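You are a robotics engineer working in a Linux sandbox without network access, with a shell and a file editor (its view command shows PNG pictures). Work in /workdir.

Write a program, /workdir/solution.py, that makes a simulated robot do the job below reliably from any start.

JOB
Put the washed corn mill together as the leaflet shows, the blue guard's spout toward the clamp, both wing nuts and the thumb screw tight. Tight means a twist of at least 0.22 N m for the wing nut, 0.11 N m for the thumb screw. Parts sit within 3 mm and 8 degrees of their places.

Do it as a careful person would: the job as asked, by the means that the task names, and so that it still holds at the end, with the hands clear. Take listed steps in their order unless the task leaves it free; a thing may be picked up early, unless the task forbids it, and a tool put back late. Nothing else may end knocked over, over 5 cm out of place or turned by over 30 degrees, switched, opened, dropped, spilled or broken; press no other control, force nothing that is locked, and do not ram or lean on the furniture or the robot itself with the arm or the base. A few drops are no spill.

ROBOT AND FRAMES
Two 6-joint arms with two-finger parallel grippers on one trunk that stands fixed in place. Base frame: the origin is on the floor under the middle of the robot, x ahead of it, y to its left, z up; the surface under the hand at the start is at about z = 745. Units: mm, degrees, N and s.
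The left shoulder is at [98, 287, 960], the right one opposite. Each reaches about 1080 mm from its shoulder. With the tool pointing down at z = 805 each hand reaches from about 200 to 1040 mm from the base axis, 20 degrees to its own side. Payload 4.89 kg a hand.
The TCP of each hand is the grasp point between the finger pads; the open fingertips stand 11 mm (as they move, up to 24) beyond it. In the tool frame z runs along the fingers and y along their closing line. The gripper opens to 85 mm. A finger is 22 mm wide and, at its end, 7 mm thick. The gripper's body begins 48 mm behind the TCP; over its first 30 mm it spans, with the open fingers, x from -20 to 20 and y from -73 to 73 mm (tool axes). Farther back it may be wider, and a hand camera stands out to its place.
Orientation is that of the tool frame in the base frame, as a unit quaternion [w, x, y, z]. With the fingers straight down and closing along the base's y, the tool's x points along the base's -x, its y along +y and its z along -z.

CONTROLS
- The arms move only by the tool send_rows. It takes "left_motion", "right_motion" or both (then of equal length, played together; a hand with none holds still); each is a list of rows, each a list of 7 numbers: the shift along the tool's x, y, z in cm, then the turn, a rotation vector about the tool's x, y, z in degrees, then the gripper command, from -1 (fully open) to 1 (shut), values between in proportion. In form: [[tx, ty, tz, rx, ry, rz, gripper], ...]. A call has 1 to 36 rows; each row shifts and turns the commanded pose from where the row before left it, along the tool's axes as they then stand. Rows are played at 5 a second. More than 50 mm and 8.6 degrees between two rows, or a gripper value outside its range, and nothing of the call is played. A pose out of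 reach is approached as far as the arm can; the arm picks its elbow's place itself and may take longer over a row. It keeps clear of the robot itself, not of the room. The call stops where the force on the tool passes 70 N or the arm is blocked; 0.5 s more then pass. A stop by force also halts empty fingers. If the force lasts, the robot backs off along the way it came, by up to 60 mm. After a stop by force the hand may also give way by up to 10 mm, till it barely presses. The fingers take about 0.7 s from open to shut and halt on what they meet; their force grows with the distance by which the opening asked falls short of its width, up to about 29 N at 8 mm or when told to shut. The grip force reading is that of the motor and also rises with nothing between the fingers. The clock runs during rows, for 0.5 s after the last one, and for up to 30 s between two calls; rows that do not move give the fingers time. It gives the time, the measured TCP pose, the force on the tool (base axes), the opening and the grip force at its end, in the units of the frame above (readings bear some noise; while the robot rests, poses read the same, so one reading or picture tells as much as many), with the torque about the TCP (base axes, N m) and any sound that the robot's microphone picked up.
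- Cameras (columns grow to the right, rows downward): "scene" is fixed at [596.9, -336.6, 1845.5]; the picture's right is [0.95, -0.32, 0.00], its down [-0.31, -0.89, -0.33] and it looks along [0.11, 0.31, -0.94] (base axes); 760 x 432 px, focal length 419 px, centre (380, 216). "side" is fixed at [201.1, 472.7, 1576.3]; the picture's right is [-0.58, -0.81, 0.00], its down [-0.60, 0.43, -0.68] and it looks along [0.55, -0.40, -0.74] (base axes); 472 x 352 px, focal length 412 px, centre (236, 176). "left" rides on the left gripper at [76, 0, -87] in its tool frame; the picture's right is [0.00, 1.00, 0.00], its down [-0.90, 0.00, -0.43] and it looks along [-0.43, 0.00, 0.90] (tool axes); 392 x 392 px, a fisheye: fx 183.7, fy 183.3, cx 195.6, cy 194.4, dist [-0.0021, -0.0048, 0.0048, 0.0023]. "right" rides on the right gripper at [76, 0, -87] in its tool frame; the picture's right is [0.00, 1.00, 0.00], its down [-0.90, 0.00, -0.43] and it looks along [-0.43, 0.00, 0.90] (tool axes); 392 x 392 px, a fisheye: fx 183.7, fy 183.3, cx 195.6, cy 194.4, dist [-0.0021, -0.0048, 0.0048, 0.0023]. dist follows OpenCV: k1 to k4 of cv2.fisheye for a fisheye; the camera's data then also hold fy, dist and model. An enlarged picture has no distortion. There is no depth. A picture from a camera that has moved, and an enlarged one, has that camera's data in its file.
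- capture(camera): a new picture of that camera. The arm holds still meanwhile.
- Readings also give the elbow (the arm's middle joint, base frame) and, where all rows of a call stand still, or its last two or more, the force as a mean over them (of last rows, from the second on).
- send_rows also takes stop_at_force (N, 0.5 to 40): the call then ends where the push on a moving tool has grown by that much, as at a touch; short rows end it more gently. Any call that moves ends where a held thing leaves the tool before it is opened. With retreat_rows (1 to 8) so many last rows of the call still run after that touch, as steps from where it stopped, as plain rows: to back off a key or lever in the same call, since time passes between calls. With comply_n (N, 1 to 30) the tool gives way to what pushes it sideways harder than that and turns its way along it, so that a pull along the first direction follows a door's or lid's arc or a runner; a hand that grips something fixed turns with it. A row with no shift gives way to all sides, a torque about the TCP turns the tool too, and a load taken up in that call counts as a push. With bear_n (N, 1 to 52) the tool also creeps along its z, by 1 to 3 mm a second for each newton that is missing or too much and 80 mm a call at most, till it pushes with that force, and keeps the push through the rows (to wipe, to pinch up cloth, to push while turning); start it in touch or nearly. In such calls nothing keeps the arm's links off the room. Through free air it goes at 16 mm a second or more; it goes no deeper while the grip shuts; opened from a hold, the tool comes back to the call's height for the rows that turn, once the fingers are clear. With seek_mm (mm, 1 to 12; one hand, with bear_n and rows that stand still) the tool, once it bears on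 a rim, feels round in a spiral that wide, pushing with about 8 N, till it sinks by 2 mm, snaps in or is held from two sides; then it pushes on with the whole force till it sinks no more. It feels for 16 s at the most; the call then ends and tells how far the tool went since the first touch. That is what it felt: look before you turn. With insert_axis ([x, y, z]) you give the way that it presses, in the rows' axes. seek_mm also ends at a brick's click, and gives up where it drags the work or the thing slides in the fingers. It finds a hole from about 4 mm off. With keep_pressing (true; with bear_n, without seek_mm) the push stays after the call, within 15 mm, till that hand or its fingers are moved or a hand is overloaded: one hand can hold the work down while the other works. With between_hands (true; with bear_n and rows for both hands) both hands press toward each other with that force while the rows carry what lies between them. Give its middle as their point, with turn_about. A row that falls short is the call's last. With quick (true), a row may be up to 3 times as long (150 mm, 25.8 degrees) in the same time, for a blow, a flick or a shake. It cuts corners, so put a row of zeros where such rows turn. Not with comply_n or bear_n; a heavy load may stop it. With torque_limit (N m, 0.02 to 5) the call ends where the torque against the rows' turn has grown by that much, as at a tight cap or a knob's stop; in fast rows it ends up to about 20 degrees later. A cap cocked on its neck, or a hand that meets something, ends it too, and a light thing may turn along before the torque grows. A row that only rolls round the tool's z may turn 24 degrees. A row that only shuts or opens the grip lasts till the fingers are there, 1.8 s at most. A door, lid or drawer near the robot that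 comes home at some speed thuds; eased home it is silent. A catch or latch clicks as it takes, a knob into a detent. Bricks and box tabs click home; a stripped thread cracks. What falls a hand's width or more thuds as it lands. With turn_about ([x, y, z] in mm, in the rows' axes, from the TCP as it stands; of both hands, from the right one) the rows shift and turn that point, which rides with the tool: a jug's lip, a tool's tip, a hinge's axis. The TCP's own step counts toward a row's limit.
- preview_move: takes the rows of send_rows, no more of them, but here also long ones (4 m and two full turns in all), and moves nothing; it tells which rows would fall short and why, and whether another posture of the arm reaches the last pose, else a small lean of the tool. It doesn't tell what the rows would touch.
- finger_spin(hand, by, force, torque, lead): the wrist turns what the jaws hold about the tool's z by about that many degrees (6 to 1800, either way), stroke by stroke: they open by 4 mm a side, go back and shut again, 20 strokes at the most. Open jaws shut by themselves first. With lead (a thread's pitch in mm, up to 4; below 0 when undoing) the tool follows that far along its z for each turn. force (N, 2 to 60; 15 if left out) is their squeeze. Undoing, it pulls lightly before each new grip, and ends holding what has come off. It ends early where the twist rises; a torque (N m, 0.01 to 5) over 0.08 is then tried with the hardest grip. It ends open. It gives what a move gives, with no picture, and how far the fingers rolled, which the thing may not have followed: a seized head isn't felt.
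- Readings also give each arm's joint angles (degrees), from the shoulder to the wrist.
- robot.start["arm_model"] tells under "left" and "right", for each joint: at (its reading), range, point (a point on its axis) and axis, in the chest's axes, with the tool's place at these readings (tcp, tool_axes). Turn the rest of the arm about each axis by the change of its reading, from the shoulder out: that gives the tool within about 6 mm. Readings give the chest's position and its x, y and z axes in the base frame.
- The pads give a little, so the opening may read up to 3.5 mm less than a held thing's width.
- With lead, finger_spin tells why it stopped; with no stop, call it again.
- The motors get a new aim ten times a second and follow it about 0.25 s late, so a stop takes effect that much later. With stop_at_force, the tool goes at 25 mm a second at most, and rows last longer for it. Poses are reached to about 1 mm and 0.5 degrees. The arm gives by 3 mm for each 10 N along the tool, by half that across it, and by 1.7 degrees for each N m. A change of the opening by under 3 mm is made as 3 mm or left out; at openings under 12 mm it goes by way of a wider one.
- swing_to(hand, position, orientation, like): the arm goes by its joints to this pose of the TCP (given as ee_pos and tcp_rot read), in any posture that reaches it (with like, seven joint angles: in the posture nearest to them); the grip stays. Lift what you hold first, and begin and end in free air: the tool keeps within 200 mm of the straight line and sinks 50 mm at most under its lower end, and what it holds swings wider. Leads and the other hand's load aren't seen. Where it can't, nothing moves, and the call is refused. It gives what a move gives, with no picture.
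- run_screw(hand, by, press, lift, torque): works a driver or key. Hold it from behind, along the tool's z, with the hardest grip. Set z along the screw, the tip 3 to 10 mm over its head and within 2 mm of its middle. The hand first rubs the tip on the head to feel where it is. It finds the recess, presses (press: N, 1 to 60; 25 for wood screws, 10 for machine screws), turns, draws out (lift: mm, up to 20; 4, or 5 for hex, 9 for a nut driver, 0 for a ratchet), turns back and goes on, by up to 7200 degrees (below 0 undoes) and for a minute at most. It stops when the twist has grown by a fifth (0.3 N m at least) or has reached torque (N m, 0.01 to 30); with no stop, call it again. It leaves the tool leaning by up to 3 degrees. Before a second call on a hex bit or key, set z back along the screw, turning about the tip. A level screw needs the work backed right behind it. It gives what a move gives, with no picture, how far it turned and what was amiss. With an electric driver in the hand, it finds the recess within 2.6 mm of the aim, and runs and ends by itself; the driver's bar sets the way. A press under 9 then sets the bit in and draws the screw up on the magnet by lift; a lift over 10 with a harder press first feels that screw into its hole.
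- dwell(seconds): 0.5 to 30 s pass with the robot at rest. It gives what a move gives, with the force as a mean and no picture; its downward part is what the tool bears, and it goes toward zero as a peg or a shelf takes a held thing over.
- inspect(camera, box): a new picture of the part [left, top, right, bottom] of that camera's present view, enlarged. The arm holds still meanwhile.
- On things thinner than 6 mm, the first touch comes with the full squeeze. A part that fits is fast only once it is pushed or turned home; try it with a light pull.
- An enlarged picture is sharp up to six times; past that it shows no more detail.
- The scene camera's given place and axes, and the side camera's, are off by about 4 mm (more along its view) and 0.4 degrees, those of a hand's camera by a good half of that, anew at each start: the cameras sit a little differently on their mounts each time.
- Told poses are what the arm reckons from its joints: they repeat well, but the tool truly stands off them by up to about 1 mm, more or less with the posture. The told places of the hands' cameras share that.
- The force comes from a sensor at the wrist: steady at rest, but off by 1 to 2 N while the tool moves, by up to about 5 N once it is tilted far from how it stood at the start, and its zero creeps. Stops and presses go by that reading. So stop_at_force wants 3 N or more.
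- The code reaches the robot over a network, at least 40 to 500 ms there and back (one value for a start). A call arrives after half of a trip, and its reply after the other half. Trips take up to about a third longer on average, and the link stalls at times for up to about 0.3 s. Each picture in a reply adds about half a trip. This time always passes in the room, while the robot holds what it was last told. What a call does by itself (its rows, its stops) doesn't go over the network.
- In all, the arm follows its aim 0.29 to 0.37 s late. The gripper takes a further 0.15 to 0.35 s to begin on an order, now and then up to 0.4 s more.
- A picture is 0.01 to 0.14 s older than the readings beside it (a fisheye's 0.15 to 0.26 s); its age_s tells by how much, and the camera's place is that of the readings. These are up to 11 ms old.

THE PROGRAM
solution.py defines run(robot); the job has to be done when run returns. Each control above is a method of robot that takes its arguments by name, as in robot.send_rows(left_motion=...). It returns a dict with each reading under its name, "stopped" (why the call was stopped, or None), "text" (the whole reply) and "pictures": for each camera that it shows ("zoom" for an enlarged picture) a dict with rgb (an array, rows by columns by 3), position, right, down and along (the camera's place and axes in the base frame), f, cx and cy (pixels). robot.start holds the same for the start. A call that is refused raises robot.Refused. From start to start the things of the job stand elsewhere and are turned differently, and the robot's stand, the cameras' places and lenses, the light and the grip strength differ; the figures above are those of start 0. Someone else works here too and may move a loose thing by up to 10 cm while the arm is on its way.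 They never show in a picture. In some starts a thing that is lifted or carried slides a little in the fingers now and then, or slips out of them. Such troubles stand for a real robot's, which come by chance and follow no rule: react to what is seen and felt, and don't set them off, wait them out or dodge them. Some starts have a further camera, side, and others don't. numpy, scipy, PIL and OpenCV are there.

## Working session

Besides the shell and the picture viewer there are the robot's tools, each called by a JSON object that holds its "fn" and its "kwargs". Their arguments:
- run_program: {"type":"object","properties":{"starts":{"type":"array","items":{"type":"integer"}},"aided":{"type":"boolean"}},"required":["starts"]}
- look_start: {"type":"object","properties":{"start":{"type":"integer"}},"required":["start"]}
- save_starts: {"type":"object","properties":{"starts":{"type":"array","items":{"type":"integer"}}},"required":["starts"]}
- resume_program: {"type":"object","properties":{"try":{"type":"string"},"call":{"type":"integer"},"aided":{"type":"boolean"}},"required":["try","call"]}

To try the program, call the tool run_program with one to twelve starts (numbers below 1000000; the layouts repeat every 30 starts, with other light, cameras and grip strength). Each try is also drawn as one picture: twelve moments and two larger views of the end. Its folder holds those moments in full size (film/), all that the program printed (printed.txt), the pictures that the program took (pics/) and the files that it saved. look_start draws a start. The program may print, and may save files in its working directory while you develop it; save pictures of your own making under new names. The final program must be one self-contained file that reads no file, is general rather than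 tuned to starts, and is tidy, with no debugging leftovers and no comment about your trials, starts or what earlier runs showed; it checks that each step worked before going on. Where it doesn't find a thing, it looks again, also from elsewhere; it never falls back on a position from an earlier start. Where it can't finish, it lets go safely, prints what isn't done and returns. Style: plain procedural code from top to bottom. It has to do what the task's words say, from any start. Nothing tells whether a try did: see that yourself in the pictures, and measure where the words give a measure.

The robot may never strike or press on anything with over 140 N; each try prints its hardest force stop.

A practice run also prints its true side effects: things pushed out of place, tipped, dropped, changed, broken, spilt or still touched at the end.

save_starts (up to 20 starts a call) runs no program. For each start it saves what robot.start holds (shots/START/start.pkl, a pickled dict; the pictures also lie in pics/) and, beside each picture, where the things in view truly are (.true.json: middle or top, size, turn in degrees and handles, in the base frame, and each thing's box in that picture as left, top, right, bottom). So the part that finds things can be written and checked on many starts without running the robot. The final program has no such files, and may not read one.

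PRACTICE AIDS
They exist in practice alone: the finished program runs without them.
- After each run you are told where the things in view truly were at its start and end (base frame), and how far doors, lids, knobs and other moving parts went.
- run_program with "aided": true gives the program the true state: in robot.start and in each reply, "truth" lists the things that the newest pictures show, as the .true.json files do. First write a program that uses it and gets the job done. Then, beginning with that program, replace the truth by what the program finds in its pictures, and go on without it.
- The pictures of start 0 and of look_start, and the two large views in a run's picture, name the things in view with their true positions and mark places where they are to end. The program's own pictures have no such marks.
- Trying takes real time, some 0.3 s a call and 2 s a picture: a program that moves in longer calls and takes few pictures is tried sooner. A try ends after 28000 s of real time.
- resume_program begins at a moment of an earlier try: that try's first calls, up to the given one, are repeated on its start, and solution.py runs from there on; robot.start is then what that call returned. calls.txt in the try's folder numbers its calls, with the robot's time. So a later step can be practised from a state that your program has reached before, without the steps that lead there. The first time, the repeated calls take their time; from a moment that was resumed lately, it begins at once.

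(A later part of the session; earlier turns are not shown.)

{"fn": "run_program", "kwargs": {"starts": [11,12,13,14,15,16]}}

```text
start 11: the program ran to its end; ended at 1760 s after 833 calls; force stops 0; side effects: none; picture: runs/039_start11/film.png
truly, at the start (base frame, mm): mill body middle [862.0, -248.0, 826.0], turned 8.0 degrees; auger middle [980.0, -543.0, 812.0], turned 22.0 degrees; ring burr middle [756.0, 217.0, 758.0], turned 174.0 degrees; hub burr middle [833.0, 135.0, 763.0], turned 101.0 degrees; meal guard middle [806.0, 19.0, 765.0], turned 70.0 degrees; thrust ring middle [783.0, -554.0, 757.0], turned -64.0 degrees; mill spring middle [921.0, -593.0, 761.0], turned -80.0 degrees; thrust cup middle [710.0, -304.0, 760.0], turned 46.0 degrees; mill yoke middle [930.0, 120.0, 779.0], turned 0.0 degrees; spacer sleeve middle [693.0, 197.0, 769.0], turned -177.0 degrees; fibre washer middle [705.0, 80.0, 766.0], turned -90.0 degrees; spacer sleeve middle [641.0, 233.0, 753.0], turned 65.0 degrees; fibre washer middle [705.0, 20.0, 766.0], turned -90.0 degrees; mill hopper middle [730.0, -429.0, 796.0], turned 90.0 degrees; wing nut middle [855.0, 250.0, 759.0], turned -72.0 degrees; wing nut middle [883.0, 31.0, 764.0], turned 121.0 degrees
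truly, at the end (base frame, mm): mill body middle [733.0, -187.0, 826.0], turned 135.0 degrees; auger middle [699.0, -153.0, 824.0], turned -174.0 degrees; ring burr middle [699.0, -154.0, 843.0], turned 136.0 degrees; hub burr middle [698.0, -153.0, 857.0], turned 95.0 degrees; meal guard middle [706.0, -161.0, 850.0], turned 137.0 degrees; thrust ring middle [699.0, -153.0, 870.0], turned -140.0 degrees; mill spring middle [698.0, -153.0, 880.0], turned -11.0 degrees; thrust cup middle [699.0, -153.0, 893.0], turned 79.0 degrees; mill yoke middle [700.0, -154.0, 894.0], turned -45.0 degrees; spacer sleeve middle [645.0, -209.0, 854.0], turned 155.0 degrees; fibre washer middle [645.0, -209.0, 881.0], turned -103.0 degrees; spacer sleeve middle [753.0, -99.0, 854.0], turned -40.0 degrees; fibre washer middle [753.0, -98.0, 881.0], turned -102.0 degrees; mill hopper middle [641.0, -97.0, 807.0], turned 29.0 degrees; wing nut middle [754.0, -98.0, 893.0], turned 130.0 degrees; wing nut middle [644.0, -209.0, 893.0], turned 111.0 degrees
fitted 16 picks [1, 1, 1, 1, 1, 1, 1, 2, 1, 1, 2, 1, 1, 1, 1, 1, 1] t 1759.3 calls 833 cpu 273 wall 1909 in calls {'send_rows': 1241, 'inspect': 165, 'capture': 1}

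start 12: the program ran to its end; ended at 1476 s after 872 calls; force stops 0; side effects: none; picture: runs/039_start12/film.png
truly, at the start (base frame, mm): mill body middle [755.0, -47.0, 826.0], turned 5.0 degrees; auger middle [764.0, -262.0, 769.0], turned 57.0 degrees; ring burr middle [752.0, 344.0, 757.0], turned -97.0 degrees; hub burr middle [785.0, 210.0, 763.0], turned -90.0 degrees; meal guard middle [795.0, 115.0, 765.0], turned 180.0 degrees; thrust ring middle [864.0, -473.0, 757.0], turned -149.0 degrees; mill spring middle [726.0, -423.0, 761.0], turned -32.0 degrees; thrust cup middle [880.0, -212.0, 760.0], turned 34.0 degrees; mill yoke middle [962.0, 285.0, 779.0], turned 171.0 degrees; spacer sleeve middle [854.0, 330.0, 769.0], turned 168.0 degrees; fibre washer middle [705.0, 180.0, 766.0], turned -90.0 degrees; spacer sleeve middle [849.0, 234.0, 769.0], turned 144.0 degrees; fibre washer middle [705.0, 120.0, 766.0], turned -90.0 degrees; mill hopper middle [730.0, -329.0, 796.0], turned 90.0 degrees; wing nut middle [723.0, 252.0, 764.0], turned 19.0 degrees; wing nut middle [904.0, 92.0, 764.0], turned -15.0 degrees
truly, at the end (base frame, mm): mill body middle [742.0, -5.0, 826.0], turned -28.0 degrees; auger middle [785.0, -28.0, 824.0], turned -164.0 degrees; ring burr middle [784.0, -27.0, 843.0], turned -148.0 degrees; hub burr middle [785.0, -28.0, 857.0], turned -72.0 degrees; meal guard middle [776.0, -23.0, 850.0], turned -28.0 degrees; thrust ring middle [785.0, -28.0, 870.0], turned -130.0 degrees; mill spring middle [785.0, -28.0, 880.0], turned 49.0 degrees; thrust cup middle [785.0, -28.0, 893.0], turned 49.0 degrees; mill yoke middle [784.0, -28.0, 894.0], turned 152.0 degrees; spacer sleeve middle [820.0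, 41.0, 854.0], turned 142.0 degrees; fibre washer middle [820.0, 42.0, 881.0], turned -98.0 degrees; spacer sleeve middle [747.0, -96.0, 854.0], turned 128.0 degrees; fibre washer middle [747.0, -97.0, 881.0], turned -113.0 degrees; mill hopper middle [856.0, -65.0, 807.0], turned 100.0 degrees; wing nut middle [821.0, 41.0, 893.0], turned -35.0 degrees; wing nut middle [747.0, -97.0, 893.0], turned -52.0 degrees
fitted 16 picks [1, 1, 1, 1, 1, 1, 1, 1, 1, 1, 1, 1, 1, 1, 3, 1, 1] t 1476.1 calls 872 cpu 269 wall 1765 in calls {'send_rows': 1126, 'inspect': 137, 'capture': 1}

start 13: the program ran to its end; ended at 1548 s after 797 calls; force stops 0; side effects: none; picture: runs/039_start13/film.png
truly, at the start (base frame, mm): mill body middle [738.0, -195.0, 826.0], turned -163.0 degrees; auger middle [980.0, -494.0, 812.0], turned 3.0 degrees; ring burr middle [660.0, 188.0, 757.0], turned 51.0 degrees; hub burr middle [763.0, 179.0, 763.0], turned -12.0 degrees; meal guard middle [818.0, 19.0, 765.0], turned 179.0 degrees; thrust ring middle [748.0, -536.0, 757.0], turned -49.0 degrees; mill spring middle [897.0, -514.0, 761.0], turned -42.0 degrees; thrust cup middle [1023.0, -449.0, 751.0], turned 92.0 degrees; mill yoke middle [930.0, 120.0, 779.0], turned 0.0 degrees; spacer sleeve middle [808.0, 270.0, 753.0], turned 9.0 degrees; fibre washer middle [705.0, 80.0, 766.0], turned -90.0 degrees; spacer sleeve middle [839.0, 210.0, 769.0], turned -84.0 degrees; fibre washer middle [705.0, 20.0, 766.0], turned -90.0 degrees; mill hopper middle [730.0, -429.0, 796.0], turned 90.0 degrees; wing nut middle [870.0, 154.0, 764.0], turned 109.0 degrees; wing nut middle [1043.0, 80.0, 755.0], turned 27.0 degrees
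truly, at the end (base frame, mm): mill body middle [732.0, -186.0, 826.0], turned 135.0 degrees; auger middle [698.0, -152.0, 824.0], turned 16.0 degrees; ring burr middle [698.0, -152.0, 843.0], turned 15.0 degrees; hub burr middle [698.0, -152.0, 857.0], turned -73.0 degrees; meal guard middle [705.0, -159.0, 850.0], turned 134.0 degrees; thrust ring middle [697.0, -152.0, 870.0], turned -4.0 degrees; mill spring middle [699.0, -152.0, 880.0], turned -65.0 degrees; thrust cup middle [698.0, -151.0, 893.0], turned 88.0 degrees; mill yoke middle [697.0, -152.0, 894.0], turned -45.0 degrees; spacer sleeve middle [754.0, -97.0, 854.0], turned 82.0 degrees; fibre washer middle [753.0, -97.0, 881.0], turned -113.0 degrees; spacer sleeve middle [642.0, -206.0, 854.0], turned -109.0 degrees; fibre washer middle [643.0, -206.0, 881.0], turned -107.0 degrees; mill hopper middle [641.0, -94.0, 807.0], turned -98.0 degrees; wing nut middle [642.0, -207.0, 893.0], turned 112.0 degrees; wing nut middle [753.0, -97.0, 893.0], turned 38.0 degrees
fitted 16 picks [1, 1, 1, 1, 1, 1, 1, 1, 1, 1, 1, 1, 1, 1, 1, 1, 1] t 1548.2 calls 797 cpu 228 wall 1727 in calls {'send_rows': 1138, 'inspect': 150, 'capture': 1}

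start 14: the program ran to its end; ended at 1562 s after 877 calls; force stops 0; side effects: none; picture: runs/039_start14/film.png
truly, at the start (base frame, mm): mill body middle [860.0, -74.0, 826.0], turned 89.0 degrees; auger middle [723.0, -152.0, 769.0], turned -103.0 degrees; ring burr middle [795.0, 311.0, 758.0], turned -91.0 degrees; hub burr middle [793.0, 221.0, 763.0], turned -91.0 degrees; meal guard middle [831.0, 97.0, 765.0], turned -154.0 degrees; thrust ring middle [872.0, -469.0, 757.0], turned -30.0 degrees; mill spring middle [773.0, -461.0, 761.0], turned -8.0 degrees; thrust cup middle [862.0, -237.0, 760.0], turned -111.0 degrees; mill yoke middle [957.0, 320.0, 779.0], turned 178.0 degrees; spacer sleeve middle [651.0, 315.0, 753.0], turned -93.0 degrees; fibre washer middle [713.0, 192.0, 766.0], turned -91.0 degrees; spacer sleeve middle [689.0, 263.0, 769.0], turned -137.0 degrees; fibre washer middle [712.0, 132.0, 766.0], turned -91.0 degrees; mill hopper middle [730.0, -318.0, 796.0], turned 89.0 degrees; wing nut middle [862.0, 223.0, 764.0], turned -74.0 degrees; wing nut middle [955.0, 121.0, 764.0], turned -7.0 degrees
truly, at the end (base frame, mm): mill body middle [795.0, -72.0, 826.0], turned 136.0 degrees; auger middle [760.0, -38.0, 824.0], turned 1.0 degrees; ring burr middle [761.0, -38.0, 843.0], turned -104.0 degrees; hub burr middle [760.0, -38.0, 857.0], turned -84.0 degrees; meal guard middle [767.0, -45.0, 850.0], turned 136.0 degrees; thrust ring middle [761.0, -38.0, 870.0], turned -6.0 degrees; mill spring middle [760.0, -38.0, 880.0], turned 41.0 degrees; thrust cup middle [760.0, -37.0, 893.0], turned -94.0 degrees; mill yoke middle [761.0, -39.0, 894.0], turned 136.0 degrees; spacer sleeve middle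 [706.0, -94.0, 854.0], turned -170.0 degrees; fibre washer middle [706.0, -95.0, 881.0], turned -108.0 degrees; spacer sleeve middle [814.0, 18.0, 854.0], turned -156.0 degrees; mill hopper middle [702.0, 18.0, 807.0], turned 39.0 degrees; wing nut middle [706.0, -95.0, 893.0], turned -50.0 degrees; wing nut middle [814.0, 18.0, 893.0], turned -34.0 degrees; thumb screw middle [761.0, -39.0, 925.0], turned 114.0 degrees
fitted 16 picks [1, 1, 1, 2, 1, 1, 1, 3, 1, 1, 1, 1, 1, 1, 1, 1, 1] t 1562.2 calls 877 cpu 308 wall 1858 in calls {'send_rows': 1159, 'inspect': 145, 'capture': 1}

start 15: the program ran to its end; ended at 1809 s after 1030 calls; force stops 0; side effects: none; picture: runs/039_start15/film.png
truly, at the start (base frame, mm): mill body middle [815.0, -2.0, 826.0], turned -90.0 degrees; auger middle [890.0, -161.0, 769.0], turned -73.0 degrees; ring burr middle [785.0, 350.0, 758.0], turned -90.0 degrees; hub burr middle [785.0, 260.0, 763.0], turned -90.0 degrees; meal guard middle [795.0, 165.0, 765.0], turned 180.0 degrees; thrust ring middle [720.0, -411.0, 757.0], turned 143.0 degrees; mill spring middle [871.0, -461.0, 761.0], turned -86.0 degrees; thrust cup middle [693.0, -180.0, 760.0], turned -78.0 degrees; mill yoke middle [926.0, 305.0, 779.0], turned -9.0 degrees; spacer sleeve middle [726.0, 361.0, 769.0], turned -157.0 degrees; fibre washer middle [705.0, 230.0, 766.0], turned -90.0 degrees; spacer sleeve middle [718.0, 303.0, 769.0], turned -138.0 degrees; fibre washer middle [705.0, 170.0, 766.0], turned -90.0 degrees; mill hopper middle [730.0, -279.0, 796.0], turned 90.0 degrees; wing nut middle [840.0, 415.0, 752.0], turned 1.0 degrees; wing nut middle [955.0, 123.0, 764.0], turned 127.0 degrees
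truly, at the end (base frame, mm): mill body middle [745.0, 3.0, 826.0], turned -30.0 degrees; auger middle [787.0, -22.0, 824.0], turned 12.0 degrees; ring burr middle [787.0, -21.0, 843.0], turned -90.0 degrees; hub burr middle [787.0, -21.0, 857.0], turned -81.0 degrees; meal guard middle [778.0, -15.0, 850.0], turned -31.0 degrees; thrust ring middle [787.0, -22.0, 870.0], turned -172.0 degrees; mill spring middle [787.0, -23.0, 880.0], turned 19.0 degrees; thrust cup middle [787.0, -21.0, 893.0], turned -61.0 degrees; mill yoke middle [786.0, -21.0, 894.0], turned -31.0 degrees; spacer sleeve middle [825.0, 47.0, 854.0], turned -163.0 degrees; fibre washer middle [825.0, 47.0, 881.0], turned 47.0 degrees; spacer sleeve middle [747.0, -88.0, 854.0], turned 163.0 degrees; fibre washer middle [747.0, -89.0, 881.0], turned -48.0 degrees; mill hopper middle [856.0, -62.0, 807.0], turned -157.0 degrees; wing nut middle [747.0, -88.0, 893.0], turned -125.0 degrees; wing nut middle [825.0, 46.0, 893.0], turned 145.0 degrees
   call 248 STOPPED stopped in row 4 (left hand): the held thing left the tool; the commanded pose is now the measured one
   call 272 STOPPED stopped in row 6 (left hand): the held thing left the tool; the commanded pose is now the measured one
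   call 468 STOPPED stopped in row 7 (left hand): the held thing left the tool; the commanded pose is now the measured one
fitted 16 picks [1, 1, 2, 2, 3, 1, 1, 1, 1, 2, 1, 1, 1, 1, 1, 1, 2] t 1808.9 calls 1030 cpu 328 wall 2052 in calls {'send_rows': 1312, 'inspect': 167, 'capture': 1}

start 16: the program ran to its end; ended at 1694 s after 955 calls; force stops 0; side effects: none; picture: runs/039_start16/film.png
truly, at the start (base frame, mm): mill body middle [795.0, -13.0, 826.0], turned -178.0 degrees; auger middle [844.0, -190.0, 769.0], turned 160.0 degrees; ring burr middle [798.0, 368.0, 758.0], turned 54.0 degrees; hub burr middle [785.0, 260.0, 763.0], turned -90.0 degrees; meal guard middle [841.0, 136.0, 765.0], turned -159.0 degrees; thrust ring middle [768.0, -450.0, 757.0], turned -149.0 degrees; mill spring middle [856.0, -422.0, 761.0], turned -164.0 degrees; thrust cup middle [770.0, -175.0, 760.0], turned -34.0 degrees; mill yoke middle [947.0, 347.0, 779.0], turned -149.0 degrees; spacer sleeve middle [735.0, 289.0, 769.0], turned -1.0 degrees; fibre washer middle [705.0, 230.0, 766.0], turned -90.0 degrees; spacer sleeve middle [725.0, 388.0, 769.0], turned -163.0 degrees; fibre washer middle [705.0, 170.0, 766.0], turned -90.0 degrees; mill hopper middle [730.0, -279.0, 796.0], turned 90.0 degrees; wing nut middle [863.0, 335.0, 764.0], turned -90.0 degrees; wing nut middle [863.0, 250.0, 764.0], turned -90.0 degrees
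truly, at the end (base frame, mm): mill body middle [797.0, -14.0, 826.0], turned -176.0 degrees; auger middle [749.0, -18.0, 824.0], turned 139.0 degrees; ring burr middle [749.0, -17.0, 843.0], turned 6.0 degrees; hub burr middle [749.0, -17.0, 857.0], turned -132.0 degrees; meal guard middle [759.0, -15.0, 850.0], turned -175.0 degrees; thrust ring middle [749.0, -18.0, 870.0], turned -120.0 degrees; mill spring middle [749.0, -19.0, 880.0], turned -142.0 degrees; thrust cup middle [749.0, -18.0, 893.0], turned -60.0 degrees; mill yoke middle [749.0, -17.0, 894.0], turned -177.0 degrees; spacer sleeve middle [744.0, 61.0, 854.0], turned -10.0 degrees; fibre washer middle [744.0, 60.0, 881.0], turned -99.0 degrees; spacer sleeve middle [754.0, -95.0, 854.0], turned 170.0 degrees; fibre washer middle [754.0, -95.0, 881.0], turned -112.0 degrees; mill hopper middle [668.0, -22.0, 807.0], turned -13.0 degrees; wing nut middle [754.0, -95.0, 893.0], turned -65.0 degrees; wing nut middle [744.0, 60.0, 893.0], turned -50.0 degrees
   call 480 STOPPED stopped in row 14 (left hand): the held thing left the tool; the commanded pose is now the measured one
   call 727 STOPPED stopped in row 4 (right hand): the held thing left the tool; the commanded pose is now the measured one
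   call 749 STOPPED stopped in row 2 (right hand): the held thing left the tool; the commanded pose is now the measured one
fitted 16 picks [0, 2, 1, 1, 1, 1, 1, 4, 2, 1, 1, 1, 1, 1, 1, 1, 1] t 1694.0 calls 955 cpu 282 wall 1943 in calls {'send_rows': 1263, 'inspect': 165, 'capture': 1}
```

```bash
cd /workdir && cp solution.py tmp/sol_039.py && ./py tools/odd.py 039
```

```text
== 039_start11
  02 432.4 check hub burr off [-1.27 1.2 2.52] yaw 0.6 tilt 0.0 share 0.70 2 snap 24
  06 616.3 centre cup moved [-1.73 4.71 -0.21] [0. 0. 0.] share 0.01 1 snap 50
  06 623.8 locate cup [708.63 -304.13 750.32] yaw 40.1 tilt 16.3 moved [-1.49 1.18 -3.64] [-15. -6.3 2.4] share 0.01 2 snap 51
  08 757.5 slid [-3.07 -0.02 0.31] [-0.05 -2.73 -0.02] 0.80 True
  10 895.8 probe 1 height 6.8 [644.9, -209.3, 903.8] F [-0.3, 0.0, 0.6] M [0.0, -0.03, 0.02] open 21.2 |
  tight 12/13:0.43 12/13:0.36 12/11:0.21
== 039_start12
  00 230.1 locate auger [707.38 -225.2 768.93] yaw 56.3 tilt 90.2 moved [0.67 0.79 -2.06] [12.3 -7.1 0.5] share 0.43 2 snap 5
  00 243.3 locate auger [707.5 -225.16 769.14] yaw 56.4 tilt 90.2 moved [1.02 3.15 2.47] [25.1 -14.2 4.2] share 0.42 2 snap 7
  00 255.9 locate auger [707.9 -224.97 769.08] yaw 56.4 tilt 90.2 moved [-0.18 0.62 1.48] [150.2 -97.4 5.4] share 0.40 2 snap 9
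  01 348.7 probe 1 height 0.9 [785.4, -28.3, 861.2] F [0.7, -0.8, 0.6] M [0.0, 0.08, 0.03] open 47.2 |
  05 534.0 slid [1.43 -0.32 -0.81] [0.05 -8.45 0.04] 0.37 True
  05 534.0 slid [7.43 0.88 -7.82] [17.28 -1.62 18.9 ] 0.58 True
  13 1209.3 check wing nut off [-0.04 0.11 2.14] yaw 30.3 tilt 0.0 share 0.64 2 snap 123
  15 1435.6 probe 1 height 26.3 [867.4, -72.9, 817.0] F [0.2, 0.7, -1.1] M [-0.08, -0.01, -0.03] open 36.0 |
  15 1441.8 probe 2 height 0.7 [844.9, -60.8, 822.3] F [2.6, -2.8, -1.3] M [-0.14, -0.06, -0.08] open 36.0 |
  tight 12/13:0.43 12/13:0.48 12/11:0.19
== 039_start13
  12 1045.4 check wing nut off [-0.42 -0.24 2.31] yaw 29.9 tilt 0.0 share 0.59 2 snap 99
  tight 12/13:0.39 12/13:0.4 12/11:0.2
== 039_start14
  00 232.2 locate auger [658.18 -138.32 769.66] yaw -103.9 tilt 90.2 moved [3.53 -1.3 0.85] [90.5 -20.6 -0.5] share 0.45 2 snap 5
  11 770.9 slid [-1.65 0.25 3.21] [-0.03 -12.25 -0.01] 0.57 True
  13 1018.6 probe 1 height 5.9 [817.3, 15.7, 923.4] F [0.6, 0.0, -0.5] M [-0.01, 0.08, 0.0] open 18.1 |
  13 1023.1 probe 2 height -1.4 [815.6, 17.2, 916.1] F [1.7, 0.8, -1.1] M [0.06, 0.04, 0.02] open 18.1 |
  13 1161.2 missed 7.6
  14 1316.7 probe 1 height 9.8 [739.5, -45.1, 959.6] F [-1.6, 1.0, 1.8] M [-0.17, -0.01, -0.15] open 31.9 |
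  14 1322.0 probe 2 height 8.2 [738.2, -46.6, 958.3] F [-0.7, -0.8, 0.2] M [-0.27, -0.15, -0.3] open 31.9 |
  14 1326.7 probe 3 height 0.2 [738.9, -46.6, 950.3] F [-1.5, 0.9, 4.3] M [-0.17, 0.08, -0.1] open 31.9 |
  15 1519.9 probe 1 height 22.7 [691.6, 22.3, 818.2] F [-0.9, -0.4, 1.1] M [-0.03, -0.01, 0.0] open 35.5 |
  15 1528.2 probe 2 height 0.4 [707.2, 6.3, 819.7] F [-0.5, 2.4, 0.6] M [-0.27, -0.09, -0.07] open 35.5 |
  tight 12/13:0.39 0/0:0.41 11/11:0.2
== 039_start15
  03 call 248 STOPPED stopped in row 4 (left hand): the held thing left the tool; the commanded pose is now the measured one
  03 447.8 locate guard [787.42 160.73 773.58] yaw 7.1 tilt 178.0 moved [-19.11 -5.08 -1.9 ] [9.4 -178. -1.5] share 0.09 2 snap 36
  03 call 272 STOPPED stopped in row 6 (left hand): the held thing left the tool; the commanded pose is now the measured one
  03 495.2 locate guard [756.65 118.48 751.55] yaw 94.1 tilt 0.0 moved [-7.94 -18.03 -2.54] [0.2 -0.1 -107.7] share 0.03 2 snap 42
  09 call 468 STOPPED stopped in row 7 (left hand): the held thing left the tool; the commanded pose is now the measured one
  09 797.2 locate yoke [895.56 211.38 750.08] yaw -18.0 tilt 6.2 moved [-2.53 -3.82 -4.67] [-2.1 -5.8 -3.3] share 0.10 2 snap 92
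  10 854.7 locate washer [702.16 226.94 757.57] yaw -49.3 tilt 24.2 moved [-2.03 -3.2 -7.2 ] [14.7 19.7 -34.2] share 0.24 2 snap 101
  11 915.4 locate washer [711.21 169.39 760.47] yaw -53.0 tilt 34.7 moved [7.59 -0.31 -4.51] [5.6 34.3 -1.9] share 0.40 2 snap 111
  11 941.8 locate washer [710.59 169.44 760.56] yaw 17.1 tilt 39.2 moved [2.42 0.31 3.04] [13.2 36.9 6.1] share 0.40 2 snap 113
  11 980.2 slid [5.7 -0.36 -7.92] [0.05 0.61 0.03] 0.57 True
  11 1006.0 slid [-2.43 -0.03 4.23] [0.05 -13.29 0.02] 0.57 True
  11 1008.8 slid [1.64 0.13 -3.4 ] [0.03 12.13 -0.04] 0.77 True
  13 1258.7 nudge wing nut [53. 0. 0.]
  13 1280.2 nudge wing nut [53. 0. 0.]
  13 1302.8 nudge wing nut [0. 53. 0.]
  13 1320.9 locate wing nut [937.09 253.08 763.18] yaw 103.1 tilt 78.8 moved [2.62 2. 2.84] [28.7 16.6 8.9] share 0.12 2 snap 152
  13 1330.7 nudge wing nut [-26.5 45.9 0. ]
  15 1774.6 probe 1 height 2.3 [846.6, -56.2, 819.7] F [0.3, -2.7, -0.4] M [0.34, 0.21, 0.01] open 35.7 |
  tight 12/13:0.34 12/13:0.37 12/11:0.21
== 039_start16
  00 198.0 locate auger [857.44 -150.79 767.95] yaw -19.4 tilt 90.4 moved [0.5 0.3 0.03] [-0.8 -4.5 1.5] share 0.36 2 snap 1
  01 318.7 probe 1 height 5.4 [749.0, -18.2, 865.9] F [-0.1, -0.7, -0.1] M [0.11, 0.04, -0.03] open 47.1 |
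  01 330.7 probe 2 height 4.2 [746.7, -17.2, 864.7] F [0.2, -1.1, -0.9] M [0.13, -0.03, -0.02] open 47.1 |
  01 342.4 probe 3 height 1.2 [747.1, -17.4, 861.7] F [2.8, -4.0, 4.7] M [0.15, 0.07, -0.03] open 47.1 |
  03 445.3 check guard off [0.43 -1.21 2.12] yaw -0.1 tilt 0.1 share 0.72 2 snap 29
  11 794.8 check washer off [-0.31 0.41 2.8 ] yaw 19.0 tilt 0.1 share 0.73 2 snap 87
  12 call 480 STOPPED stopped in row 14 (left hand): the held thing left the tool; the commanded pose is now the measured one
  12 829.0 locate wing nut [820.93 43.17 750.05] yaw 77.0 tilt 27.7 moved [3.78 -6.75 -4.57] [18.3 23. 61.2] share 0.03 2 snap 93
  14 call 727 STOPPED stopped in row 4 (right hand): the held thing left the tool; the commanded pose is now the measured one
  14 1300.4 locate thumb screw [809.29 -395.64 759.82] yaw 94.0 tilt 77.7 moved [8.71 0.1 4.7 ] [49.6 -28.4 -11.6] share 0.03 2 snap 123
  14 call 749 STOPPED stopped in row 2 (right hand): the held thing left the tool; the commanded pose is now the measured one
  15 1540.1 slid [2.67 0.16 1.37] [0.02 -3.62 -0.04] 0.82 True
  15 1555.9 probe 1 height 23.4 [658.6, -22.7, 819.4] F [-0.4, -0.1, 0.6] M [-0.01, -0.04, 0.0] open 35.6 |
  15 1563.4 probe 2 height 4.7 [677.2, -22.0, 821.5] F [-1.8, 2.4, -0.4] M [0.0, -0.15, 0.1] open 35.6 |
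  15 1568.6 probe 3 height 22.8 [659.1, -22.8, 819.9] F [-0.4, -0.4, 0.3] M [0.02, -0.05, 0.01] open 35.6 |
  15 1573.6 probe 4 height 22.7 [659.3, -23.3, 820.4] F [-1.1, 2.2, 0.5] M [0.05, -0.01, 0.07] open 35.6 |
  15 1578.5 probe 5 height 26.0 [656.0, -24.2, 816.9] F [-0.6, -0.6, -0.2] M [0.06, -0.01, 0.02] open 35.6 |
  15 1585.1 probe 6 height 9.2 [672.7, -21.6, 822.1] F [0.5, 0.8, -2.6] M [-0.01, 0.05, 0.04] open 35.6 |
  15 1592.9 probe 7 height 4.4 [677.5, -21.1, 821.1] F [-0.6, 0.0, 0.6] M [-0.07, -0.07, 0.03] open 35.6 |
  15 1599.4 probe 8 height 14.2 [667.7, -23.0, 821.4] F [0.3, 3.3, -0.3] M [-0.02, 0.03, 0.08] open 35.6 |
  15 1604.6 probe 9 height 25.5 [656.9, -24.2, 816.2] F [-1.0, -0.3, -0.2] M [0.04, -0.04, 0.02] open 35.6 |
  15 1609.6 probe 10 height 23.1 [659.2, -22.6, 824.1] F [-1.5, 0.7, -2.2] M [-0.01, 0.02, 0.04] open 35.6 |
  tight 12/13:0.43 12/13:0.37 12/11:0.2
```

View /workdir/runs/039_start15/film.png

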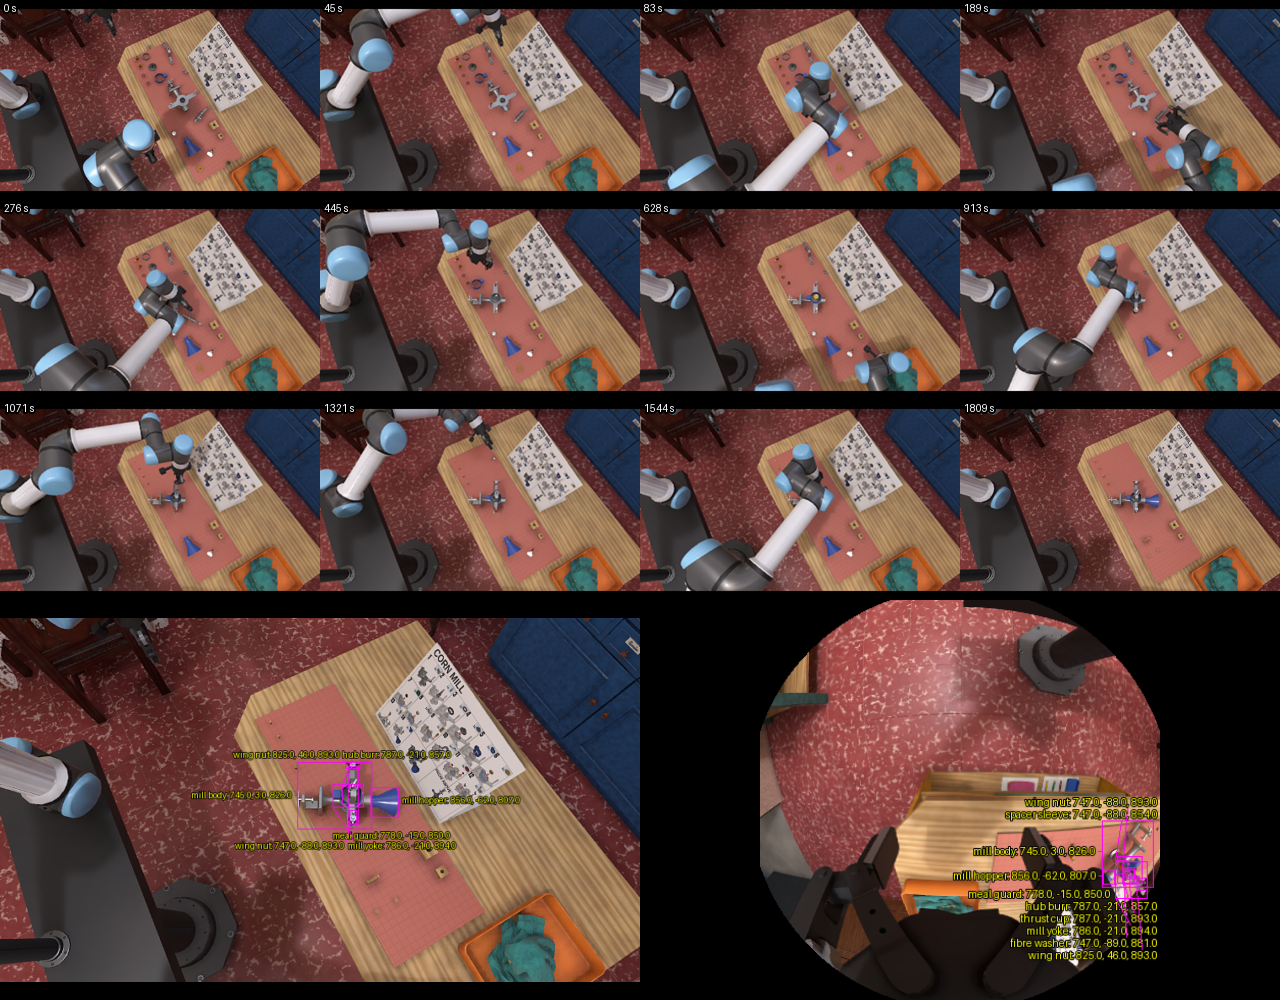

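{"fn": "run_program", "kwargs": {"starts": [17,18,19,3,0,1]}}

```text
start 17: the program ran to its end; ended at 1977 s after 1112 calls; force stops 0; side effects: none; picture: runs/040_start17/film.png
truly, at the start (base frame, mm): mill body middle [855.0, -204.0, 826.0], turned 110.0 degrees; auger middle [998.0, -458.0, 812.0], turned -60.0 degrees; ring burr middle [762.0, 184.0, 758.0], turned -124.0 degrees; hub burr middle [785.0, 110.0, 763.0], turned -90.0 degrees; meal guard middle [795.0, 15.0, 765.0], turned -180.0 degrees; thrust ring middle [784.0, -555.0, 757.0], turned -105.0 degrees; mill spring middle [871.0, -561.0, 761.0], turned -107.0 degrees; thrust cup middle [672.0, -249.0, 760.0], turned 138.0 degrees; mill yoke middle [999.0, 181.0, 760.0], turned -180.0 degrees; spacer sleeve middle [701.0, 222.0, 769.0], turned 169.0 degrees; fibre washer middle [705.0, 80.0, 766.0], turned -90.0 degrees; spacer sleeve middle [823.0, 227.0, 769.0], turned 115.0 degrees; fibre washer middle [705.0, 20.0, 766.0], turned -90.0 degrees; mill hopper middle [730.0, -429.0, 796.0], turned 90.0 degrees; wing nut middle [869.0, 235.0, 764.0], turned 127.0 degrees; wing nut middle [882.0, 32.0, 764.0], turned 150.0 degrees
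truly, at the end (base frame, mm): mill body middle [746.0, -166.0, 826.0], turned 135.0 degrees; auger middle [711.0, -132.0, 824.0], turned 92.0 degrees; ring burr middle [711.0, -132.0, 843.0], turned -165.0 degrees; hub burr middle [712.0, -133.0, 857.0], turned -87.0 degrees; meal guard middle [719.0, -140.0, 850.0], turned 135.0 degrees; thrust ring middle [711.0, -132.0, 870.0], turned -65.0 degrees; mill spring middle [712.0, -131.0, 880.0], turned -71.0 degrees; thrust cup middle [712.0, -133.0, 893.0], turned 90.0 degrees; mill yoke middle [711.0, -133.0, 894.0], turned -45.0 degrees; spacer sleeve middle [657.0, -188.0, 854.0], turned -171.0 degrees; fibre washer middle [656.0, -188.0, 881.0], turned -81.0 degrees; spacer sleeve middle [766.0, -77.0, 854.0], turned 90.0 degrees; fibre washer middle [766.0, -77.0, 881.0], turned -93.0 degrees; mill hopper middle [654.0, -75.0, 807.0], turned -35.0 degrees; wing nut middle [657.0, -188.0, 893.0], turned -172.0 degrees; wing nut middle [766.0, -77.0, 893.0], turned 128.0 degrees
fitted 16 picks [1, 1, 9, 1, 1, 1, 1, 1, 2, 1, 1, 1, 1, 1, 1, 1, 1] t 1976.6 calls 1112 cpu 295 wall 2005 in calls {'send_rows': 1316, 'inspect': 180, 'capture': 1}

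start 18: the program ran to its end; ended at 1380 s after 819 calls; force stops 0; side effects: none; picture: runs/040_start18/film.png
truly, at the start (base frame, mm): mill body middle [791.0, -59.0, 826.0], turned -8.0 degrees; auger middle [1010.0, -370.0, 812.0], turned -151.0 degrees; ring burr middle [789.0, 313.0, 758.0], turned -90.0 degrees; hub burr middle [789.0, 223.0, 763.0], turned -90.0 degrees; meal guard middle [799.0, 127.0, 765.0], turned 180.0 degrees; thrust ring middle [853.0, -398.0, 757.0], turned 165.0 degrees; mill spring middle [747.0, -450.0, 761.0], turned 71.0 degrees; thrust cup middle [898.0, -226.0, 760.0], turned 10.0 degrees; mill yoke middle [973.0, 287.0, 777.0], turned 11.0 degrees; spacer sleeve middle [686.0, 349.0, 769.0], turned -30.0 degrees; fibre washer middle [709.0, 193.0, 766.0], turned -90.0 degrees; spacer sleeve middle [872.0, 295.0, 769.0], turned 10.0 degrees; fibre washer middle [709.0, 133.0, 766.0], turned -90.0 degrees; mill hopper middle [732.0, -317.0, 796.0], turned 90.0 degrees; wing nut middle [865.0, 345.0, 764.0], turned 154.0 degrees; wing nut middle [874.0, 166.0, 764.0], turned 42.0 degrees
truly, at the end (base frame, mm): mill body middle [746.0, 7.0, 826.0], turned -31.0 degrees; auger middle [787.0, -19.0, 824.0], turned -150.0 degrees; ring burr middle [787.0, -19.0, 843.0], turned -91.0 degrees; hub burr middle [787.0, -18.0, 857.0], turned -152.0 degrees; meal guard middle [778.0, -14.0, 850.0], turned -31.0 degrees; thrust ring middle [788.0, -19.0, 870.0], turned -177.0 degrees; mill spring middle [787.0, -19.0, 880.0], turned 109.0 degrees; thrust cup middle [786.0, -19.0, 893.0], turned 18.0 degrees; mill yoke middle [787.0, -19.0, 894.0], turned -31.0 degrees; spacer sleeve middle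 [746.0, -85.0, 854.0], turned -53.0 degrees; fibre washer middle [827.0, 49.0, 881.0], turned -106.0 degrees; spacer sleeve middle [827.0, 49.0, 854.0], turned 11.0 degrees; fibre washer middle [747.0, -85.0, 881.0], turned -107.0 degrees; mill hopper middle [856.0, -60.0, 807.0], turned 74.0 degrees; wing nut middle [827.0, 49.0, 893.0], turned 144.0 degrees; wing nut middle [746.0, -85.0, 893.0], turned -38.0 degrees
fitted 16 picks [1, 1, 1, 1, 1, 1, 1, 2, 1, 1, 1, 1, 1, 1, 1, 1, 1] t 1379.5 calls 819 cpu 270 wall 1584 in calls {'send_rows': 971, 'inspect': 117, 'capture': 1}

start 19: the program ran to its end; ended at 1750 s after 831 calls; force stops 0; side effects: none; picture: runs/040_start19/film.png
truly, at the start (base frame, mm): mill body middle [843.0, -16.0, 826.0], turned 24.0 degrees; auger middle [803.0, -281.0, 768.0], turned 93.0 degrees; ring burr middle [785.0, 350.0, 758.0], turned -90.0 degrees; hub burr middle [788.0, 275.0, 763.0], turned -79.0 degrees; meal guard middle [795.0, 165.0, 765.0], turned 180.0 degrees; thrust ring middle [849.0, -453.0, 757.0], turned -177.0 degrees; mill spring middle [944.0, -413.0, 761.0], turned 23.0 degrees; thrust cup middle [971.0, -194.0, 758.0], turned -5.0 degrees; mill yoke middle [930.0, 270.0, 779.0], turned 0.0 degrees; spacer sleeve middle [643.0, 342.0, 753.0], turned 90.0 degrees; fibre washer middle [705.0, 230.0, 766.0], turned -90.0 degrees; spacer sleeve middle [716.0, 366.0, 769.0], turned 156.0 degrees; fibre washer middle [705.0, 170.0, 766.0], turned -90.0 degrees; mill hopper middle [730.0, -279.0, 796.0], turned 90.0 degrees; wing nut middle [866.0, 400.0, 759.0], turned 82.0 degrees; wing nut middle [1056.0, 216.0, 755.0], turned -97.0 degrees
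truly, at the end (base frame, mm): mill body middle [744.0, 9.0, 826.0], turned -30.0 degrees; auger middle [785.0, -15.0, 824.0], turned 101.0 degrees; ring burr middle [785.0, -15.0, 843.0], turned -90.0 degrees; hub burr middle [786.0, -15.0, 857.0], turned -81.0 degrees; meal guard middle [777.0, -11.0, 850.0], turned -30.0 degrees; thrust ring middle [786.0, -14.0, 870.0], turned 152.0 degrees; mill spring middle [785.0, -14.0, 880.0], turned 48.0 degrees; thrust cup middle [786.0, -15.0, 893.0], turned 8.0 degrees; mill yoke middle [785.0, -16.0, 894.0], turned -30.0 degrees; spacer sleeve middle [825.0, 52.0, 854.0], turned 94.0 degrees; fibre washer middle [825.0, 52.0, 881.0], turned -105.0 degrees; spacer sleeve middle [746.0, -83.0, 854.0], turned 81.0 degrees; fibre washer middle [746.0, -83.0, 881.0], turned -91.0 degrees; mill hopper middle [855.0, -56.0, 807.0], turned 91.0 degrees; wing nut middle [825.0, 52.0, 893.0], turned -38.0 degrees; wing nut middle [746.0, -83.0, 893.0], turned -143.0 degrees
   call 764 STOPPED stopped in row 3 (right hand): the held thing left the tool; the commanded pose is now the measured one
fitted 16 picks [1, 3, 1, 1, 1, 1, 1, 1, 1, 1, 1, 1, 1, 1, 1, 1, 1] t 1749.6 calls 831 cpu 288 wall 1827 in calls {'send_rows': 1145, 'inspect': 154, 'capture': 1}

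start 3: the program ran to its end; ended at 2021 s after 975 calls; force stops 0; side effects: none; picture: runs/040_start3/film.png
truly, at the start (base frame, mm): mill body middle [782.0, -22.0, 826.0], turned 67.0 degrees; auger middle [870.0, -189.0, 769.0], turned -3.0 degrees; ring burr middle [849.0, 361.0, 758.0], turned -169.0 degrees; hub burr middle [835.0, 260.0, 763.0], turned -90.0 degrees; meal guard middle [845.0, 165.0, 765.0], turned -180.0 degrees; thrust ring middle [948.0, -428.0, 757.0], turned -72.0 degrees; mill spring middle [857.0, -417.0, 761.0], turned 58.0 degrees; thrust cup middle [951.0, -213.0, 760.0], turned 140.0 degrees; mill yoke middle [997.0, 286.0, 777.0], turned -82.0 degrees; spacer sleeve middle [742.0, 360.0, 769.0], turned 87.0 degrees; fibre washer middle [755.0, 230.0, 766.0], turned -90.0 degrees; spacer sleeve middle [713.0, 399.0, 760.0], turned -96.0 degrees; fibre washer middle [755.0, 170.0, 766.0], turned -90.0 degrees; mill hopper middle [780.0, -279.0, 796.0], turned 90.0 degrees; wing nut middle [915.0, 367.0, 764.0], turned -55.0 degrees; wing nut middle [922.0, 193.0, 764.0], turned 3.0 degrees
truly, at the end (base frame, mm): mill body middle [824.0, -14.0, 826.0], turned 164.0 degrees; auger middle [778.0, -1.0, 824.0], turned -166.0 degrees; ring burr middle [778.0, -1.0, 843.0], turned 164.0 degrees; hub burr middle [777.0, 0.0, 857.0], turned -76.0 degrees; meal guard middle [788.0, -3.0, 850.0], turned 167.0 degrees; thrust ring middle [777.0, 0.0, 870.0], turned -49.0 degrees; mill spring middle [778.0, 0.0, 880.0], turned 86.0 degrees; thrust cup middle [778.0, -1.0, 893.0], turned 159.0 degrees; mill yoke middle [778.0, -1.0, 894.0], turned 164.0 degrees; spacer sleeve middle [757.0, -75.0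, 854.0], turned 74.0 degrees; fibre washer middle [757.0, -77.0, 881.0], turned -112.0 degrees; spacer sleeve middle [799.0, 75.0, 854.0], turned -131.0 degrees; mill hopper middle [700.0, 21.0, 807.0], turned 59.0 degrees; wing nut middle [757.0, -76.0, 893.0], turned -53.0 degrees; wing nut middle [799.0, 74.0, 893.0], turned -40.0 degrees; thumb screw middle [778.0, -1.0, 925.0], turned 78.0 degrees
fitted 16 picks [1, 2, 1, 1, 1, 1, 1, 1, 1, 1, 1, 1, 1, 1, 1, 1, 1] t 2021.0 calls 975 cpu 254 wall 1985 in calls {'send_rows': 1364, 'inspect': 167, 'capture': 1}

start 0: the program ran to its end; ended at 1604 s after 893 calls; force stops 0; side effects: none; picture: runs/040_start0/film.png
truly, at the start (base frame, mm): mill body middle [804.0, -9.0, 826.0], turned -15.0 degrees; auger middle [1050.0, -290.0, 759.0], turned 179.0 degrees; ring burr middle [795.0, 394.0, 757.0], turned 165.0 degrees; hub burr middle [862.0, 310.0, 763.0], turned 92.0 degrees; meal guard middle [854.0, 175.0, 765.0], turned -171.0 degrees; thrust ring middle [841.0, -461.0, 757.0], turned -143.0 degrees; mill spring middle [879.0, -374.0, 761.0], turned 174.0 degrees; thrust cup middle [775.0, -170.0, 760.0], turned -173.0 degrees; mill yoke middle [930.0, 270.0, 779.0], turned 0.0 degrees; spacer sleeve middle [638.0, 327.0, 753.0], turned 91.0 degrees; fibre washer middle [705.0, 230.0, 766.0], turned -90.0 degrees; spacer sleeve middle [703.0, 331.0, 769.0], turned -115.0 degrees; fibre washer middle [705.0, 170.0, 766.0], turned -90.0 degrees; mill hopper middle [730.0, -279.0, 796.0], turned 90.0 degrees; wing nut middle [876.0, 375.0, 764.0], turned -144.0 degrees; wing nut middle [1010.0, 231.0, 755.0], turned 42.0 degrees
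truly, at the end (base frame, mm): mill body middle [741.0, 72.0, 826.0], turned -164.0 degrees; auger middle [695.0, 58.0, 824.0], turned -28.0 degrees; ring burr middle [695.0, 59.0, 843.0], turned -44.0 degrees; hub burr middle [695.0, 59.0, 857.0], turned -25.0 degrees; meal guard middle [705.0, 62.0, 850.0], turned -166.0 degrees; thrust ring middle [696.0, 58.0, 870.0], turned 145.0 degrees; mill spring middle [696.0, 59.0, 880.0], turned 49.0 degrees; thrust cup middle [695.0, 59.0, 893.0], turned 61.0 degrees; mill yoke middle [694.0, 58.0, 894.0], turned -164.0 degrees; spacer sleeve middle [673.0, 134.0, 854.0], turned -130.0 degrees; fibre washer middle [716.0, -17.0, 881.0], turned 118.0 degrees; spacer sleeve middle [716.0, -17.0, 854.0], turned 3.0 degrees; fibre washer middle [672.0, 133.0, 881.0], turned 117.0 degrees; mill hopper middle [617.0, 36.0, 807.0], turned 93.0 degrees; wing nut middle [717.0, -16.0, 893.0], turned 6.0 degrees; wing nut middle [673.0, 133.0, 893.0], turned 143.0 degrees
fitted 16 picks [2, 1, 1, 2, 1, 1, 1, 2, 1, 1, 1, 1, 1, 1, 1, 1, 1] t 1604.0 calls 893 cpu 306 wall 1823 in calls {'send_rows': 1131, 'inspect': 136, 'capture': 1}

start 1: the program ran to its end; ended at 1426 s after 817 calls; force stops 0; side effects: none; picture: runs/040_start1/film.png
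truly, at the start (base frame, mm): mill body middle [788.0, -25.0, 826.0], turned -88.0 degrees; auger middle [928.0, -148.0, 769.0], turned -90.0 degrees; ring burr middle [799.0, 449.0, 756.0], turned 34.0 degrees; hub burr middle [785.0, 310.0, 763.0], turned -90.0 degrees; meal guard middle [815.0, 223.0, 765.0], turned -6.0 degrees; thrust ring middle [763.0, -397.0, 757.0], turned 23.0 degrees; mill spring middle [783.0, -315.0, 761.0], turned -83.0 degrees; thrust cup middle [836.0, -166.0, 760.0], turned -36.0 degrees; mill yoke middle [958.0, 384.0, 779.0], turned -156.0 degrees; spacer sleeve middle [855.0, 329.0, 769.0], turned 155.0 degrees; fibre washer middle [705.0, 280.0, 766.0], turned -90.0 degrees; spacer sleeve middle [801.0, 376.0, 769.0], turned -38.0 degrees; fibre washer middle [705.0, 220.0, 766.0], turned -90.0 degrees; mill hopper middle [730.0, -229.0, 796.0], turned 90.0 degrees; wing nut middle [863.0, 385.0, 764.0], turned -90.0 degrees; wing nut middle [885.0, 174.0, 764.0], turned 75.0 degrees
truly, at the end (base frame, mm): mill body middle [740.0, 9.0, 826.0], turned -30.0 degrees; auger middle [781.0, -15.0, 824.0], turned 93.0 degrees; ring burr middle [781.0, -15.0, 843.0], turned -30.0 degrees; hub burr middle [782.0, -14.0, 857.0], turned -87.0 degrees; meal guard middle [772.0, -9.0, 850.0], turned -30.0 degrees; thrust ring middle [782.0, -15.0, 870.0], turned 41.0 degrees; thrust cup middle [782.0, -14.0, 893.0], turned -28.0 degrees; mill yoke middle [782.0, -15.0, 894.0], turned 150.0 degrees; spacer sleeve middle [743.0, -83.0, 854.0], turned 122.0 degrees; fibre washer middle [821.0, 52.0, 881.0], turned -102.0 degrees; spacer sleeve middle [821.0, 52.0, 854.0], turned -51.0 degrees; fibre washer middle [743.0, -82.0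, 881.0], turned -113.0 degrees; mill hopper middle [852.0, -56.0, 807.0], turned -157.0 degrees; wing nut middle [743.0, -82.0, 893.0], turned 128.0 degrees; wing nut middle [821.0, 53.0, 893.0], turned -38.0 degrees; thumb screw middle [782.0, -15.0, 925.0], turned 95.0 degrees
fitted 16 picks [1, 1, 1, 1, 1, 1, 1, 2, 1, 1, 1, 1, 1, 1, 1, 1, 1] t 1425.5 calls 817 cpu 273 wall 1691 in calls {'send_rows': 1047, 'inspect': 126, 'capture': 1}
```

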